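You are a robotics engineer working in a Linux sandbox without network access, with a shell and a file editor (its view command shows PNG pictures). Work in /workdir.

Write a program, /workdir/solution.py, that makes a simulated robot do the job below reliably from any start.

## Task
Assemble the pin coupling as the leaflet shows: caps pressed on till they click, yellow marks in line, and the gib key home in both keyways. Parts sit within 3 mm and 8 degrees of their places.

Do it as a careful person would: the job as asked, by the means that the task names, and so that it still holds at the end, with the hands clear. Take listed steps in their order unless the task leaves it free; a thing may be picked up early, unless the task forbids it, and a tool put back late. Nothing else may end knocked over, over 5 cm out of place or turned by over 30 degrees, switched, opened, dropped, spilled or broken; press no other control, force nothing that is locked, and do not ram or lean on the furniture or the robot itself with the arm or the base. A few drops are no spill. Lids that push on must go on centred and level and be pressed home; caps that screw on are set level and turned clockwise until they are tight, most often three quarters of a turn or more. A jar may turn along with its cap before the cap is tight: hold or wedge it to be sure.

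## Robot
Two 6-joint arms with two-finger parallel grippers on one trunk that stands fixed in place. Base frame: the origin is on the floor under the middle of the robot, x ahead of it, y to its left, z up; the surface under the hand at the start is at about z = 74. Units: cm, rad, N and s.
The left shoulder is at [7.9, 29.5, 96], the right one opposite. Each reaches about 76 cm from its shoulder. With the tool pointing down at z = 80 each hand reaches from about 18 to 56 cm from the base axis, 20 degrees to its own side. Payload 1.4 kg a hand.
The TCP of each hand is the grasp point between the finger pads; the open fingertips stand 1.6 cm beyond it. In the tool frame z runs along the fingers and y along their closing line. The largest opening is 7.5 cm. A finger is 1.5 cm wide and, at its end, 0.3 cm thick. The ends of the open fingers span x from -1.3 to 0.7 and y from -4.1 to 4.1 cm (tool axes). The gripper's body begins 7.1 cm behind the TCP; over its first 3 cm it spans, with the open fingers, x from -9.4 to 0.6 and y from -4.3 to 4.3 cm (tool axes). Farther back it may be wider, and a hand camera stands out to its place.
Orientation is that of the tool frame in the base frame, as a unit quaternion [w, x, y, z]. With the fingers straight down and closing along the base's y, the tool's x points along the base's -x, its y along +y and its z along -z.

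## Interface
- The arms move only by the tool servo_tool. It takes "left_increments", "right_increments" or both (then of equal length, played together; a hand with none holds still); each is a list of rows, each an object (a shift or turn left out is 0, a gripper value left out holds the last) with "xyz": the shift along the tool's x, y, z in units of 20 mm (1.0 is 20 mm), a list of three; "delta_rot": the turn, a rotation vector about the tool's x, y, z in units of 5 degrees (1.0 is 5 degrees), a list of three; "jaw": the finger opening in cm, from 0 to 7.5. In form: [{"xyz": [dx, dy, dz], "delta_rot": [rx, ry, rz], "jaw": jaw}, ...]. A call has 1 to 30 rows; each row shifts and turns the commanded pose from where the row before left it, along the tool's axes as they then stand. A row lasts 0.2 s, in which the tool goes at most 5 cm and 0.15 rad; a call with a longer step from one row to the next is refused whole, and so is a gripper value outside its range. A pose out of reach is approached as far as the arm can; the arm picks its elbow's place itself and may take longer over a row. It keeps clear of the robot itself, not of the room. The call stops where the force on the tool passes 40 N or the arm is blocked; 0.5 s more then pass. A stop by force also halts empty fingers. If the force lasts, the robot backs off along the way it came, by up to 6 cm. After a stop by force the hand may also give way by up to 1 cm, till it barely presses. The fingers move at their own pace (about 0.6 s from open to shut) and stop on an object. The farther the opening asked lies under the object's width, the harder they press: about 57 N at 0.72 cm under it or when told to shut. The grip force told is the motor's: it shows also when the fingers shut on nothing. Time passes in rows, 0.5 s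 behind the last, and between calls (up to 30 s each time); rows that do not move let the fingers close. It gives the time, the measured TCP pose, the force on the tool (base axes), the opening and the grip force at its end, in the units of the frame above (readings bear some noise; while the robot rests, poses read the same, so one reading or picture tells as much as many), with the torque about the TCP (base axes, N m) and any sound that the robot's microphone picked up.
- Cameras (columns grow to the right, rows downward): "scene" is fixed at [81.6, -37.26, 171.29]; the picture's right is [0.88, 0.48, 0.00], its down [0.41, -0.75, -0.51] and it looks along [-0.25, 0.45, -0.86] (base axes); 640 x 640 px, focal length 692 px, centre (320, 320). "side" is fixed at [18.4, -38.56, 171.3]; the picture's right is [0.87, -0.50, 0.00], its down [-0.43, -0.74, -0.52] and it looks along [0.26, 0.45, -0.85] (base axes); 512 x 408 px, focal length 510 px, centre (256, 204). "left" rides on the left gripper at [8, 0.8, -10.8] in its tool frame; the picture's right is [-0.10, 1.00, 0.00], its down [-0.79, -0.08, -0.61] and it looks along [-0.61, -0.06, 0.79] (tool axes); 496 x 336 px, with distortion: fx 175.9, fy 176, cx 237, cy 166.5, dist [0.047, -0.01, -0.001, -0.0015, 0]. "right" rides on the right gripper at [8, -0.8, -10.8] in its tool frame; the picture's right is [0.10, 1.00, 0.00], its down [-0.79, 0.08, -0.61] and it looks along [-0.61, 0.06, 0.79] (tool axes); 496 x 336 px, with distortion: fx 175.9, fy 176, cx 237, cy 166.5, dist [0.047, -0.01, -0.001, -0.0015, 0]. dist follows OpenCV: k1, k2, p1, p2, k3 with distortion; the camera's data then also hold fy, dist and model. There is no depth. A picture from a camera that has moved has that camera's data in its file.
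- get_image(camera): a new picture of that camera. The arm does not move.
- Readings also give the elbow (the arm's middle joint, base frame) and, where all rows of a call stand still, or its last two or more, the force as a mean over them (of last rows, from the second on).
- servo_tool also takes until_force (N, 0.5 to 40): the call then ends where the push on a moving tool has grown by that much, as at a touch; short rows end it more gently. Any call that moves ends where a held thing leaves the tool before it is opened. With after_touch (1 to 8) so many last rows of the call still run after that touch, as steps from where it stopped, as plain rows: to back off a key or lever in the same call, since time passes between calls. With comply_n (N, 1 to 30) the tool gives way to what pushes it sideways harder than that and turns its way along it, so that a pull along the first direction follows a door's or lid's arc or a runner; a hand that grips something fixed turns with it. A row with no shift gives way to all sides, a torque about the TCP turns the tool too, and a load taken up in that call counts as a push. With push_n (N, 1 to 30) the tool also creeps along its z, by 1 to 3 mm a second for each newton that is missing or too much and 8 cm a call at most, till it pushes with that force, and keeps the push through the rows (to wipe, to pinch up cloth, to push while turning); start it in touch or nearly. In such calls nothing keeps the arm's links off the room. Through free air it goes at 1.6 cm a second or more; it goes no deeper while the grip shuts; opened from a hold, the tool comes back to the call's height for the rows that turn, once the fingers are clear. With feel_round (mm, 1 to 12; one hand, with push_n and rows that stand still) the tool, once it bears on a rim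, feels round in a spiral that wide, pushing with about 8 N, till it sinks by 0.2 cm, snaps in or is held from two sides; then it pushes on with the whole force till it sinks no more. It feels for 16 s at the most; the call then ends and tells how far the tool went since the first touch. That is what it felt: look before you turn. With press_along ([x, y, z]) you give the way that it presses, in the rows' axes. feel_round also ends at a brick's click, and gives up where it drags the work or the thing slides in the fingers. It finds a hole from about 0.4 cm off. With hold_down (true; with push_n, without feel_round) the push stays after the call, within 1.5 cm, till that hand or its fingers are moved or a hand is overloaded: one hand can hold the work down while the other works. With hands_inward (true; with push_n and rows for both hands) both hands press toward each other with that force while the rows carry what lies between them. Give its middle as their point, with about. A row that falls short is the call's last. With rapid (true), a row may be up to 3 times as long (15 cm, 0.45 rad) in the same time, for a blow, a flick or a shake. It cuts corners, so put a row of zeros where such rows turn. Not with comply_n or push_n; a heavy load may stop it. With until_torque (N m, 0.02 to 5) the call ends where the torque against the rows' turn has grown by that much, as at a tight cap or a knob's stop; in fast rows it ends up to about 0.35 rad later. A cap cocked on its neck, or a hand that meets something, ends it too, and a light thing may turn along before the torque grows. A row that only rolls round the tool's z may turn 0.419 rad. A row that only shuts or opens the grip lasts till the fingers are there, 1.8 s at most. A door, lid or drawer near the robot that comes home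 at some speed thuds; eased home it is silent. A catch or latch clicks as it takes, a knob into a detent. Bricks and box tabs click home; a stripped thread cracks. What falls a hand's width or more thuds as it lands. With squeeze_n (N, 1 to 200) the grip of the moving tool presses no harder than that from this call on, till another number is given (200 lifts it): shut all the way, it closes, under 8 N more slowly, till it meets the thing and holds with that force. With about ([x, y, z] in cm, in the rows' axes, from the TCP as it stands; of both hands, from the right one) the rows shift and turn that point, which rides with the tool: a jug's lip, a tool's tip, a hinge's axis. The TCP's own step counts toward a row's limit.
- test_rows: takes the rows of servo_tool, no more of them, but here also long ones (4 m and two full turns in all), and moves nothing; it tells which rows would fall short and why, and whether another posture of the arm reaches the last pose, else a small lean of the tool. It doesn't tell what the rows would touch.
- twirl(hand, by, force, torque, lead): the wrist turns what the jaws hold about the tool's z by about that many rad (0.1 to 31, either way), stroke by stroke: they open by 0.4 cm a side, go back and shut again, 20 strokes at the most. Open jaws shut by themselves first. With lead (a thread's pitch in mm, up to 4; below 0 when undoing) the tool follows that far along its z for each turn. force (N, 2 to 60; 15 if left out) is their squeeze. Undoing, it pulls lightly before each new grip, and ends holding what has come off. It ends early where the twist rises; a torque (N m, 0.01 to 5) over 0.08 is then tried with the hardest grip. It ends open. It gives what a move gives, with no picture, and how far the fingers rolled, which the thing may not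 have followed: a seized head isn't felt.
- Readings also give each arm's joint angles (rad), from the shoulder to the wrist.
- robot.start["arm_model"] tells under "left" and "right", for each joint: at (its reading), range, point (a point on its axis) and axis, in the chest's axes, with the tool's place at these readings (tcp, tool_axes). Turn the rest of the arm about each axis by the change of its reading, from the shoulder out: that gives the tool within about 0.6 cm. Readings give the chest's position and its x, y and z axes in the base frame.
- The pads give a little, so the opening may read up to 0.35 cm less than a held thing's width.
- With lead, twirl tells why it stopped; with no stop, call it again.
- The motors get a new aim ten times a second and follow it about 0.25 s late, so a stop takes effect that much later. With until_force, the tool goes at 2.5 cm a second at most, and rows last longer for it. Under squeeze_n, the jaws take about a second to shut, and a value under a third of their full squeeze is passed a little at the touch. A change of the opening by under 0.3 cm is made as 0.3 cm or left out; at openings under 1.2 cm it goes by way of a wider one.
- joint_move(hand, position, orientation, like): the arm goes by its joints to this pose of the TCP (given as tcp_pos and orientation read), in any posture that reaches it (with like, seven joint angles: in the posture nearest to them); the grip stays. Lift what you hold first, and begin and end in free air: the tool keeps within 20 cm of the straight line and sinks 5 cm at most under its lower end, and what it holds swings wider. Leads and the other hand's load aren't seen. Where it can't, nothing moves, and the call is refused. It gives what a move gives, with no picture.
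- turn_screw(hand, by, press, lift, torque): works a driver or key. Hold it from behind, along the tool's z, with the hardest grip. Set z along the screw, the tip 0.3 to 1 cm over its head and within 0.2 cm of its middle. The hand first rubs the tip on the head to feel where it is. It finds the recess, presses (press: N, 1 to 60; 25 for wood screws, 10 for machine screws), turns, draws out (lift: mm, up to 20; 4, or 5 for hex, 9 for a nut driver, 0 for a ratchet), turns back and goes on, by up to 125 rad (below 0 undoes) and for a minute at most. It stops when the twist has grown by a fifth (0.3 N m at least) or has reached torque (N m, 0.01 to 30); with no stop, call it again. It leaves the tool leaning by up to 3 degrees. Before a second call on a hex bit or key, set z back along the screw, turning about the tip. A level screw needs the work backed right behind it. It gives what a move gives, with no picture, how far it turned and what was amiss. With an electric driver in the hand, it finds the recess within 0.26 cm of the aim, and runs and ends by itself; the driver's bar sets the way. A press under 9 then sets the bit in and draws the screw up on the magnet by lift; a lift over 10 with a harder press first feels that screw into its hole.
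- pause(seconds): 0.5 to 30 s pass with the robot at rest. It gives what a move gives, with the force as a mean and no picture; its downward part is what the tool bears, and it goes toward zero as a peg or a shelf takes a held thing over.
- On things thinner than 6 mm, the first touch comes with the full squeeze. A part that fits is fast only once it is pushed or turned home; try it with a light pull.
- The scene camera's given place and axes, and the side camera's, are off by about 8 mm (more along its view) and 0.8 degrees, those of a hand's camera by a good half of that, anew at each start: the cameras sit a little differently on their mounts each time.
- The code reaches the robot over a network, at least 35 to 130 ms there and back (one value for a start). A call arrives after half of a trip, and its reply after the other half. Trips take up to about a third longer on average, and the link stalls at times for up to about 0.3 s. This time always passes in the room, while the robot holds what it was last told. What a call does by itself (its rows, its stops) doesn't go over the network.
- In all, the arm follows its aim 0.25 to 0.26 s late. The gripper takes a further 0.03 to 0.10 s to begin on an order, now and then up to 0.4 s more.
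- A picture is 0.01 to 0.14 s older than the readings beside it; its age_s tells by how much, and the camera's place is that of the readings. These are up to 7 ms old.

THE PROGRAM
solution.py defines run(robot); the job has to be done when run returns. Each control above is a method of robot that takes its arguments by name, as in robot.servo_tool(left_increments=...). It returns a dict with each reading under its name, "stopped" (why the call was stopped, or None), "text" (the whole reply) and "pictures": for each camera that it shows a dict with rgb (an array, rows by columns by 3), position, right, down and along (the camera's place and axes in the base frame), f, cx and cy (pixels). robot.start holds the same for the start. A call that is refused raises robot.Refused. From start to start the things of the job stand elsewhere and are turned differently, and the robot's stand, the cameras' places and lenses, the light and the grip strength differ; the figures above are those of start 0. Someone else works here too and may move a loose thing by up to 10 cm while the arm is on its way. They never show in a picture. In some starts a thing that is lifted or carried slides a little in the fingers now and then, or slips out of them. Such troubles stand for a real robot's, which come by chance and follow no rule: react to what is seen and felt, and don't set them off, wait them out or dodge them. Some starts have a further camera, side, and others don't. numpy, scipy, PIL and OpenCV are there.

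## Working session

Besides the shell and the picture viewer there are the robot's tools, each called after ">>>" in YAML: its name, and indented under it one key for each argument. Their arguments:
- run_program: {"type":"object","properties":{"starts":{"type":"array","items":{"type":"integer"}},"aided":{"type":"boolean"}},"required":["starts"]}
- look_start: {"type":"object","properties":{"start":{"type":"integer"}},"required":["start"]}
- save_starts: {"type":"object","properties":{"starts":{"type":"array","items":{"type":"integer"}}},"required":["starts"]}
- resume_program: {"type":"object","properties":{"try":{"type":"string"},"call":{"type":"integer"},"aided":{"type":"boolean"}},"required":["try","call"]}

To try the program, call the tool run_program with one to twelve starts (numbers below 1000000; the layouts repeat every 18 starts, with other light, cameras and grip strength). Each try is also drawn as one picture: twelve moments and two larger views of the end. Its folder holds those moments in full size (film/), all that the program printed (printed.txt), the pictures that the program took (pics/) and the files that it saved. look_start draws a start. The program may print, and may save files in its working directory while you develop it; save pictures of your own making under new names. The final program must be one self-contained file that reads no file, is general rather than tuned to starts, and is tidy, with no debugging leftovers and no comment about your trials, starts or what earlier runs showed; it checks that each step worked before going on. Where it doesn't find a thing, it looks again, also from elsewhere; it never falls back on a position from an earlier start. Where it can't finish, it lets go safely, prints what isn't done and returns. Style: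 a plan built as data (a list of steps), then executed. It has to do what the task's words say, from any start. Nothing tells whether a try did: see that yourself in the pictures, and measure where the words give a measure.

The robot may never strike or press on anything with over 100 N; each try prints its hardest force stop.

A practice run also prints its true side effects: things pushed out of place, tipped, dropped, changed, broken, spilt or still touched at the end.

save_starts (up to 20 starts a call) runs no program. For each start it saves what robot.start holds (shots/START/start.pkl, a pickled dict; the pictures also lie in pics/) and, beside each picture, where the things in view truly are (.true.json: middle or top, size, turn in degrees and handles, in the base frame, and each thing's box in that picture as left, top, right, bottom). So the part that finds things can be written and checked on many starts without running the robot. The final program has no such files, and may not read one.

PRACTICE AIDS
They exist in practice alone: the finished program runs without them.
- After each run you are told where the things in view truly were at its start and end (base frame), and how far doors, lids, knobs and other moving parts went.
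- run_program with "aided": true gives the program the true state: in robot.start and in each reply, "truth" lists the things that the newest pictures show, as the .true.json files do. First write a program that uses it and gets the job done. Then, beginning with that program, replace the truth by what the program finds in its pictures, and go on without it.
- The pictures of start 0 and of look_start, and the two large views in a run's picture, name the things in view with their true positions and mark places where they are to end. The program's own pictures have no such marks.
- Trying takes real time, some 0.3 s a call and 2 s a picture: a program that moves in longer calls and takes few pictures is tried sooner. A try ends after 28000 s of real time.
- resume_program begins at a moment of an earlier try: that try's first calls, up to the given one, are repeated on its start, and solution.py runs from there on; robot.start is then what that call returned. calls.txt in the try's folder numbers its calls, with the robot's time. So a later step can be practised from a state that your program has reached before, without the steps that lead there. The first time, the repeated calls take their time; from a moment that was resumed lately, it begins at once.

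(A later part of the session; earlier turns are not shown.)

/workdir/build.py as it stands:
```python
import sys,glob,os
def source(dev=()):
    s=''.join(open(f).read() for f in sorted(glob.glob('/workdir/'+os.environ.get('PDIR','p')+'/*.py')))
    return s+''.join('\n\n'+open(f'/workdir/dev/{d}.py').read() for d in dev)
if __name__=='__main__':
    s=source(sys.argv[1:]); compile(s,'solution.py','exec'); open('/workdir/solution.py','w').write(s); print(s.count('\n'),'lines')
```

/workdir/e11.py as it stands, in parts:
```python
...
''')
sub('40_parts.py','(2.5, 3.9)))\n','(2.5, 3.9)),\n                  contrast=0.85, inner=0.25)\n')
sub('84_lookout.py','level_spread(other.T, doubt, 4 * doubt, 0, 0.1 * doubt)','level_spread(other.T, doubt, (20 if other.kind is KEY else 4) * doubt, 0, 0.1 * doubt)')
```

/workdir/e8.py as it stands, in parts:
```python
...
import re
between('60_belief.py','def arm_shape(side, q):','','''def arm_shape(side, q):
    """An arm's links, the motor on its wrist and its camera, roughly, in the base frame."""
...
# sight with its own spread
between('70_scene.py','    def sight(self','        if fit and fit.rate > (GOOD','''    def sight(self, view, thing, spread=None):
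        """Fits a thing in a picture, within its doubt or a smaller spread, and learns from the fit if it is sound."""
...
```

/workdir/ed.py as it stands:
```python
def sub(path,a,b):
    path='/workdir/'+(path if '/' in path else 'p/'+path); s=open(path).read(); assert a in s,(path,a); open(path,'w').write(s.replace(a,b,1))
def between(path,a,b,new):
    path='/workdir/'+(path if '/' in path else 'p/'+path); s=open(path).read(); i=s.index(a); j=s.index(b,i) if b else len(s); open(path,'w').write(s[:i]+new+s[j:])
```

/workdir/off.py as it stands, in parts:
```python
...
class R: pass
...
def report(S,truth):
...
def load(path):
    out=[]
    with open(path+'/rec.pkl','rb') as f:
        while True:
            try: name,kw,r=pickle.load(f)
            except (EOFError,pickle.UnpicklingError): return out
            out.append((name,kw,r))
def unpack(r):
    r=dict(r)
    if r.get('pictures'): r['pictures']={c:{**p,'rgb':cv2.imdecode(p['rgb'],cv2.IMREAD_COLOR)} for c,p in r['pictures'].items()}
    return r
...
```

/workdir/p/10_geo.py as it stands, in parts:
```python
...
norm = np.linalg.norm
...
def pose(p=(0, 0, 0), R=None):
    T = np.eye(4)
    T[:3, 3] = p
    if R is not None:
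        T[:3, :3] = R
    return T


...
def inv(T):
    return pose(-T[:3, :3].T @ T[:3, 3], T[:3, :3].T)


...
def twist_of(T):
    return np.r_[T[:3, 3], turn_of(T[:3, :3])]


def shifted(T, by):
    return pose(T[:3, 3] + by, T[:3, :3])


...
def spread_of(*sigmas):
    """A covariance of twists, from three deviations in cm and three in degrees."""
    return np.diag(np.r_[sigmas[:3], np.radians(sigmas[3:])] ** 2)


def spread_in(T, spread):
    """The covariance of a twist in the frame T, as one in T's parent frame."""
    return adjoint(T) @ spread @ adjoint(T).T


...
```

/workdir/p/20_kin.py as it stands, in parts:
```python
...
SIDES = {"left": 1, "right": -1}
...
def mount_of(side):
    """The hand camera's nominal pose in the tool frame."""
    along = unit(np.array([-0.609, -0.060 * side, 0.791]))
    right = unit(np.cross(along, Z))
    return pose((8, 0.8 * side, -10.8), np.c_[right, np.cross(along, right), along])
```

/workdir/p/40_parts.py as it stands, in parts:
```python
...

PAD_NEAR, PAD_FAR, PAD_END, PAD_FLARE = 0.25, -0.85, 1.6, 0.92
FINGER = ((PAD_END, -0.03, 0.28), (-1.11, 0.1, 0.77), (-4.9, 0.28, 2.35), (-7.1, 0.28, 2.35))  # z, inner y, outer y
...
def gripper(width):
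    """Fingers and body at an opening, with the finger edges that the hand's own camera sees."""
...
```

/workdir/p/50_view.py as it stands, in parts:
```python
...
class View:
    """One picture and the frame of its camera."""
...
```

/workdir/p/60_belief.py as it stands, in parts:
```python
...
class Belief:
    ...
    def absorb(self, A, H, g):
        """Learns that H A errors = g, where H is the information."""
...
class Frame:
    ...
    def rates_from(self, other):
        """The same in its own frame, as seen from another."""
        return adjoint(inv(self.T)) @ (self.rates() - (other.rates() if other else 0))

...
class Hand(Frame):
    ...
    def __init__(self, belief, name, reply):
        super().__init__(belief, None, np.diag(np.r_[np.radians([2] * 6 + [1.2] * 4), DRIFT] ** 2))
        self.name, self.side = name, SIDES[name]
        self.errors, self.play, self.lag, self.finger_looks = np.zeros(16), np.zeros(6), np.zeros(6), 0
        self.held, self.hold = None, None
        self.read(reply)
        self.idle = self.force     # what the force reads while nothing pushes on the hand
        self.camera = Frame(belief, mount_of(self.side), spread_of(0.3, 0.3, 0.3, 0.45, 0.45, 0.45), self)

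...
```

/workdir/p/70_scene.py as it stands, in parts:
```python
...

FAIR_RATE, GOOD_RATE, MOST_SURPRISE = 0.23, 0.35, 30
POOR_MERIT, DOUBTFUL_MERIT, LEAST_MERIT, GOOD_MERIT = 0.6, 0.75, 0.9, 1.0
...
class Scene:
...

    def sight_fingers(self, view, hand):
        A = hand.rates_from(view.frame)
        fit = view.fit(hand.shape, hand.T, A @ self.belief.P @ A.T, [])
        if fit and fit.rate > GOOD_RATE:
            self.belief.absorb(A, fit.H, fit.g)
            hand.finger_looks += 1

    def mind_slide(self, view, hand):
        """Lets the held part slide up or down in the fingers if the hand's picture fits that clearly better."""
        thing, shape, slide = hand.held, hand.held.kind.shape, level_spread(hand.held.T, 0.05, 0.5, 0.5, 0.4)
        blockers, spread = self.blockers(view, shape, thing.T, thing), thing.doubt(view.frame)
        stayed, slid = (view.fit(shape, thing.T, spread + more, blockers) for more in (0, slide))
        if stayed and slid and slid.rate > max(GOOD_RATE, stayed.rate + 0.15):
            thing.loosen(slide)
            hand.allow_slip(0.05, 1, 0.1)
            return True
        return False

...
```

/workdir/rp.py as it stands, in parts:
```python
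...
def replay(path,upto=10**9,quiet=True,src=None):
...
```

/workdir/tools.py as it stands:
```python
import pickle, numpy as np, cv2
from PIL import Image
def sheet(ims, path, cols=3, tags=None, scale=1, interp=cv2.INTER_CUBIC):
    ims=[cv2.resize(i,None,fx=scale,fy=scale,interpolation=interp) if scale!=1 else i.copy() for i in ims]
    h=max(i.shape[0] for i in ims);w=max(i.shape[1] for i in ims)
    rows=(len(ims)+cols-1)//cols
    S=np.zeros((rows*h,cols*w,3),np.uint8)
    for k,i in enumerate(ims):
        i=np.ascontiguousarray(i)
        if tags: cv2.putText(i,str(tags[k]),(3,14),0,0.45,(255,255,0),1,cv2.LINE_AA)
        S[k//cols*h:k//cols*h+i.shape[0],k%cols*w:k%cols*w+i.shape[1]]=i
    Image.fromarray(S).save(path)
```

View /workdir/v/a.png

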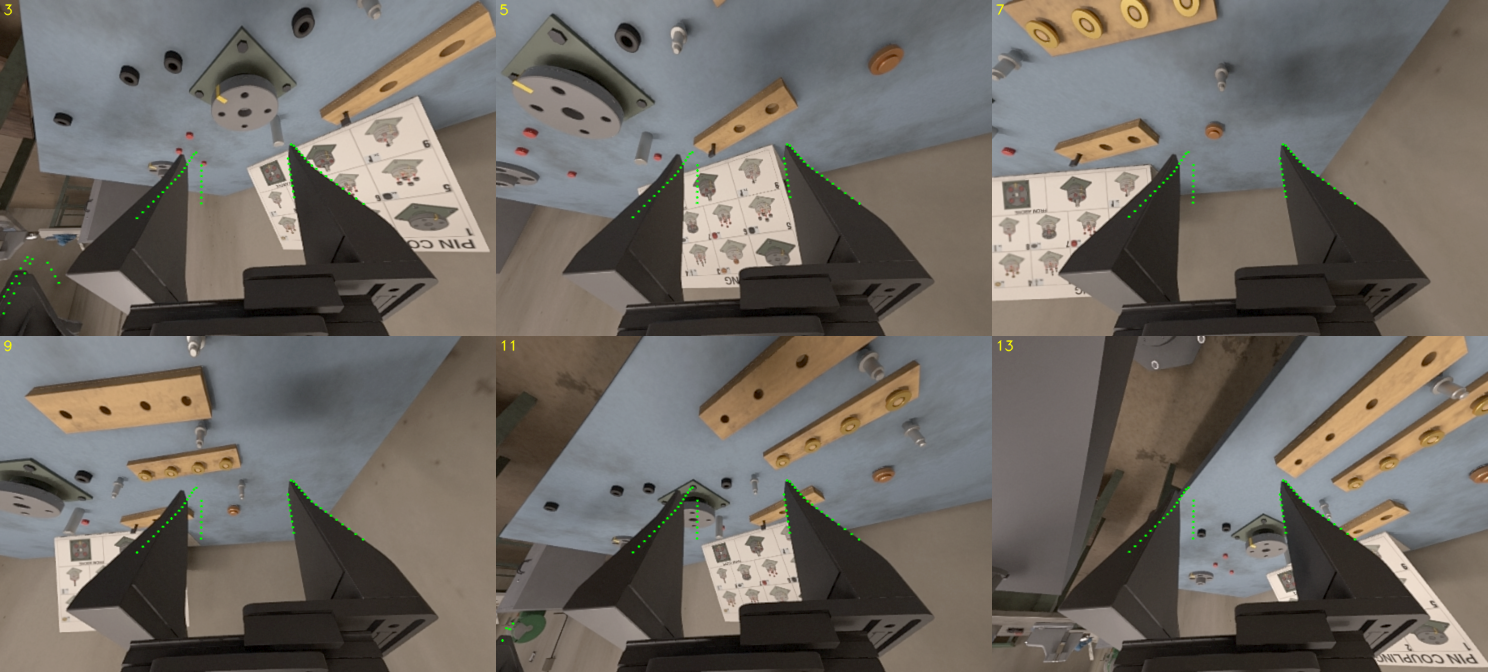

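```bash
cd /workdir && cat > t66.py <<'E'
from off import *
import glob
runs=sorted(glob.glob('runs/012_*'))+sorted(glob.glob('runs/011_*'))
out=[]
for run in runs:
    f=open(run+'/rec.pkl','rb'); start=unpack(pickle.load(f)[2])
    for h in SIDES:
        fr=R(); fr.T=mount_of(SIDES[h]); v=View(start['pictures'][h],fr); v.table_colour=v.rgb.mean((0,1))*1.2
        sh=gripper(round(start[h+'_grip_width'],2))
        res=[]
        for dz in np.arange(-1.8,1.9,0.3):
            T=shifted(pose(),dz*fr.T[:3,2])
            fit=v.fit(sh,T,spread_in(fr.T,spread_of(0.5,0.5,0.3,0.45,0.45,0.45)),[])
            res.append((fit.rate,twist_of(inv(fr.T)@inv(fit.seen))))
        fit=v.fit(sh,pose(),spread_in(fr.T,spread_of(0.3,0.3,0.3,0.45,0.45,0.45)),[])
        r,e=max(res,key=first); out.append(e)
        print(run[5:],h,'plain %.2f best %.2f'%(fit.rate,r),e*([10]*3+[57.3]*3),''.join(str(min(int(x[0]*10),9)) for x in res))
print(np.std(out,0)*([10]*3+[57.3]*3),np.mean(out,0)*([10]*3+[57.3]*3))
E
python3 t66.py
```

```text
012_start73 left plain 0.90 best 0.91 [-2.67  2.5  -0.86 -0.25 -0.07 -0.14] 5699999999994
012_start73 right plain 0.89 best 0.89 [ 0.85  2.79 10.42  0.4   0.08 -0.16] 8888888665555
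012_start74 left plain 0.93 best 0.93 [ 0.41  3.88 -7.39 -0.04 -0.02 -0.07] 5559999999999
012_start74 right plain 0.94 best 0.94 [-8.77  7.33  4.67  0.24 -0.49 -0.48] 9999999999444
012_start76 left plain 0.84 best 0.84 [ 7.13 -1.71  3.28  0.1  -0.02 -0.12] 8888888877775
012_start76 right plain 0.83 best 0.83 [ 3.89  5.98  3.31 -0.03 -0.02 -0.27] 7888888888444
012_start77 left plain 0.75 best 0.84 [-0.02  6.57  9.27  0.48  0.14  0.66] 8888887777444
012_start77 right plain 0.95 best 0.95 [-0.68  1.07 -1.9   0.36  0.19  0.08] 5999999999999
012_start78 left plain 0.83 best 0.84 [ 0.46 -2.96  6.11 -0.27 -0.17 -0.35] 8888888885444
012_start78 right plain 0.90 best 0.90 [-1.92 -0.83  0.33 -0.37  0.16  0.3 ] 8888888888884
012_start79 left plain 0.47 best 0.88 [ 0.26 -1.08 20.03  0.4   0.16  0.23] 8888844444444
012_start79 right plain 0.87 best 0.88 [ 4.03  0.05 12.64  0.59  0.08 -0.02] 8888888444433
012_start81 left plain 0.90 best 0.90 [-0.32 -0.72 -1.69  0.08 -0.25 -0.49] 8999999999885
012_start81 right plain 0.86 best 0.86 [ 2.24  3.24 -1.09  0.05  0.12 -0.05] 4788888888884
012_start83 left plain 0.81 best 0.81 [-1.42  7.54  3.17 -0.34 -0.16 -0.2 ] 8888888884444
012_start83 right plain 0.96 best 0.96 [-0.82  3.5   4.53  0.57  0.08  0.11] 9999999999555
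012_start84 left plain 0.88 best 0.88 [ 3.11  3.78  8.53  0.26 -0.06 -0.27] 8888888875344
012_start84 right plain 0.86 best 0.87 [-0.52  1.41  1.25 -0.14 -0.13 -0.27] 8888888888744
012_start85 left plain 0.84 best 0.85 [-0.77 -0.19  2.2  -0.08 -0.04  0.06] 8888888888844
012_start85 right plain 0.46 best 0.91 [-3.77  3.92 19.63  0.08 -0.25 -0.27] 9996644444444
012_start88 left plain 0.76 best 0.77 [-2.22  5.82 -0.11 -0.17 -0.33 -0.67] 5577777777443
012_start88 right plain 0.94 best 0.94 [0.1  6.31 7.6  0.15 0.08 0.25] 9999999995555
012_start89 left plain 0.80 best 0.80 [ 0.53  3.32 -2.13  0.23 -0.14 -0.39] 4458888777774
012_start89 right plain 0.90 best 0.91 [1.25 5.67 8.47 0.26 0.13 0.2 ] 9999999975444
011_start54 left plain 0.87 best 0.87 [-2.38  5.56 -3.28  0.07 -0.01  0.06] 4888888888884
011_start54 right plain 0.93 best 0.94 [-2.12  3.93  1.42  0.34  0.1   0.06] 9999999999955
011_start55 left plain 0.90 best 0.90 [ 2.43  3.67 -1.29  0.02 -0.15 -0.26] 8988888888884
011_start55 right plain 0.91 best 0.91 [1.45 1.89 8.09 0.09 0.18 0.25] 9999999944445
011_start57 left plain 0.93 best 0.93 [-7.95  2.07  5.67  0.05  0.    0.36] 9999999995555
011_start57 right plain 0.89 best 0.89 [4.23 0.47 8.81 0.08 0.14 0.02] 8888888855444
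011_start58 left plain 0.81 best 0.81 [-0.93 -0.86  0.91  0.3   0.    0.08] 5888888888665
011_start58 right plain 0.91 best 0.92 [4.07 3.86 4.33 0.03 0.15 0.18] 9999999999555
011_start59 left plain 0.47 best 0.78 [ 1.27  1.4   9.87  0.05  0.09 -0.07] 7777774444555
011_start59 right plain 0.97 best 0.97 [ 3.02  4.59  4.97  0.39  0.07 -0.13] 9999999999455
011_start60 left plain 0.88 best 0.88 [-2.02 -0.11  0.11  0.04 -0.09 -0.15] 4888888888875
011_start60 right plain 0.95 best 0.95 [-6.07  3.82  0.15  0.43  0.1   0.27] 9999999999995
011_start61 left plain 0.95 best 0.95 [ 0.96  5.18 -1.2   0.15 -0.13 -0.17] 5999999999966
011_start61 right plain 0.96 best 0.96 [ 0.61  7.22 -0.58 -0.    0.14  0.01] 9999999999995
011_start62 left plain 0.93 best 0.94 [ 0.82  4.16  6.58  0.1  -0.    0.15] 9999999994444
011_start62 right plain 0.95 best 0.95 [-1.38 -0.33 12.57 -0.12  0.01  0.05] 9999999944444
011_start64 left plain 0.87 best 0.87 [ 0.46  0.49 -1.95  0.32 -0.27 -0.52] 7888888888884
011_start64 right plain 0.93 best 0.93 [-2.46  0.15  0.76  0.62  0.13  0.24] 7999999999985
011_start66 left plain 0.81 best 0.81 [-1.59  0.48 -2.72  0.26 -0.12  0.01] 4888888888874
011_start66 right plain 0.79 best 0.79 [-0.73  2.04  4.14  0.71 -0.01  0.11] 6777777776633
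011_start68 left plain 0.88 best 0.88 [ 1.91  7.48 -0.47  0.44 -0.12 -0.15] 5788888888884
011_start68 right plain 0.94 best 0.94 [-1.76  1.36 -1.22  0.03 -0.17 -0.31] 8999999999997
011_start69 left plain 0.84 best 0.85 [ 4.12  1.96 -0.31 -0.12  0.05  0.13] 5888888888884
011_start69 right plain 0.88 best 0.88 [0.19 1.2  9.79 0.15 0.05 0.02] 8888888664444
[2.94 2.68 5.68 0.25 0.15 0.26] [-0.07  2.69  3.65  0.15 -0.02 -0.04]
```

```bash
cd /workdir && cat > e13.py <<'E'
from ed import *
sub('40_parts.py','PAD_FLARE = 0.25, -0.85,','PAD_FLARE = 0.65, -0.45,')
sub('60_belief.py','spread_of(0.3, 0.3, 0.3, 0.45, 0.45, 0.45)','spread_of(0.3, 0.3, 0.7, 0.45, 0.45, 0.45)')
between('70_scene.py','    def sight_fingers','    def mind_slide','''    def sight_fingers(self, view, hand):
        """Learns where a hand's camera sits from its fingers, which at first may be well nearer or farther than told."""
        A = hand.rates_from(view.frame)
        starts = [shifted(hand.T, far * view.frame.T[:3, 2]) for far in ([0] if hand.finger_looks else np.arange(-2.4, 2, 0.6))]
        fits = [(view.fit(hand.shape, T, A @ self.belief.P @ A.T, []), T) for T in starts]
        rate, fit, T = max([(fit.rate, fit, T) for fit, T in fits if fit], key=first, default=(0, None, None))
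        if rate > FINGER_RATE:
            self.belief.absorb(A, fit.H, fit.g + fit.H @ twist_of(inv(hand.T) @ T))
            hand.finger_looks += 1

''')
sub('70_scene.py','FAIR_RATE, GOOD_RATE, MOST_SURPRISE = 0.23, 0.35, 30','FAIR_RATE, GOOD_RATE, FINGER_RATE, MOST_SURPRISE = 0.23, 0.35, 0.6, 30')
E
python3 e13.py && python3 build.py rec log snap goon && cat > t67.py <<'E'
"replay the first survey with the present program; report against truth"
import sys,rp,io,time
from off import report,np,deg,twist_of,inv,mount_of,load,source
import off
for run in sys.argv[1:]:
    ns=rp.replay('runs/'+run,10**9,src=source(['rec','log']))
    rob=ns['ROBOT']; ns['DEV']['robot']=rob
    # tolerate a different number of moves: serve pictures by camera
    w=ns['Worker'](rob); sur=[]
    look=ns['Scene'].look
    def hook(S,c,*a,**k):
        v=look(S,c,*a,**k); sur.extend(f.surprise for t,f in v.seen.items() if c in S.hands); return v
    ns['Scene'].look=hook
    t=time.time()
    try: ns['find_base'](w)
    except rp.End: print(run,'ended at',rob.n); continue
    truth=[]
    for _,_,r in load('runs/'+run)[:rob.n+1]:
        for x in r.get('truth') or []:
            if not any(o['name']==x['name'] and np.linalg.norm(np.subtract(o['centre'],x['centre']))<.3 for o in truth): truth.append(x)
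    K={k.name:k for k in off.FIXTURES+off.PARTS+(off.LEAFLET,)}
    for th in w.scene.things: th.kind=K[th.kind.name]
    print(run[4:],'%.0fs'%(time.time()-t),'sur %.1f'%np.mean(sur),[h.finger_looks for h in w.scene.hands.values()],report(w.scene,truth),flush=True)
E
(python3 t67.py 012_start{79,85,73,74,76,77} & python3 t67.py 012_start{78,81,83,84,88,89}; wait) 2>&1 | cut -c1-330
```

```text
2684 lines
start78 26s sur 1.9 [6, 6] worst 0.28 lack {} [] low []
DIVERGED at 24 get_image {'camera': 'right'} servo_tool
012_start81 ended at 24
start83 21s sur 2.6 [5, 5] worst 0.19 lack {} ['yaw gib key -7'] low []
DIVERGED at 9 get_image {'camera': 'left'} servo_tool
012_start79 ended at 9
DIVERGED at 27 get_image {'camera': 'scene'} servo_tool
012_start85 ended at 27
start73 55s sur 1.7 [6, 6] worst 0.61 lack {} [] low [('pin', 1.1)]
start84 27s sur 1.7 [6, 6] worst 0.54 lack {} [] low []
start74 20s sur 3.6 [5, 5] worst 0.41 lack {} [] low []
start88 20s sur 1.6 [5, 5] worst 0.37 lack {} [] low []
DIVERGED at 13 get_image {'camera': 'left'} servo_tool
012_start89 ended at 13
DIVERGED at 21 get_image {'camera': 'right'} servo_tool
012_start76 ended at 21
start77 19s sur 3.5 [5, 5] worst 0.41 lack {} [] low []
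```

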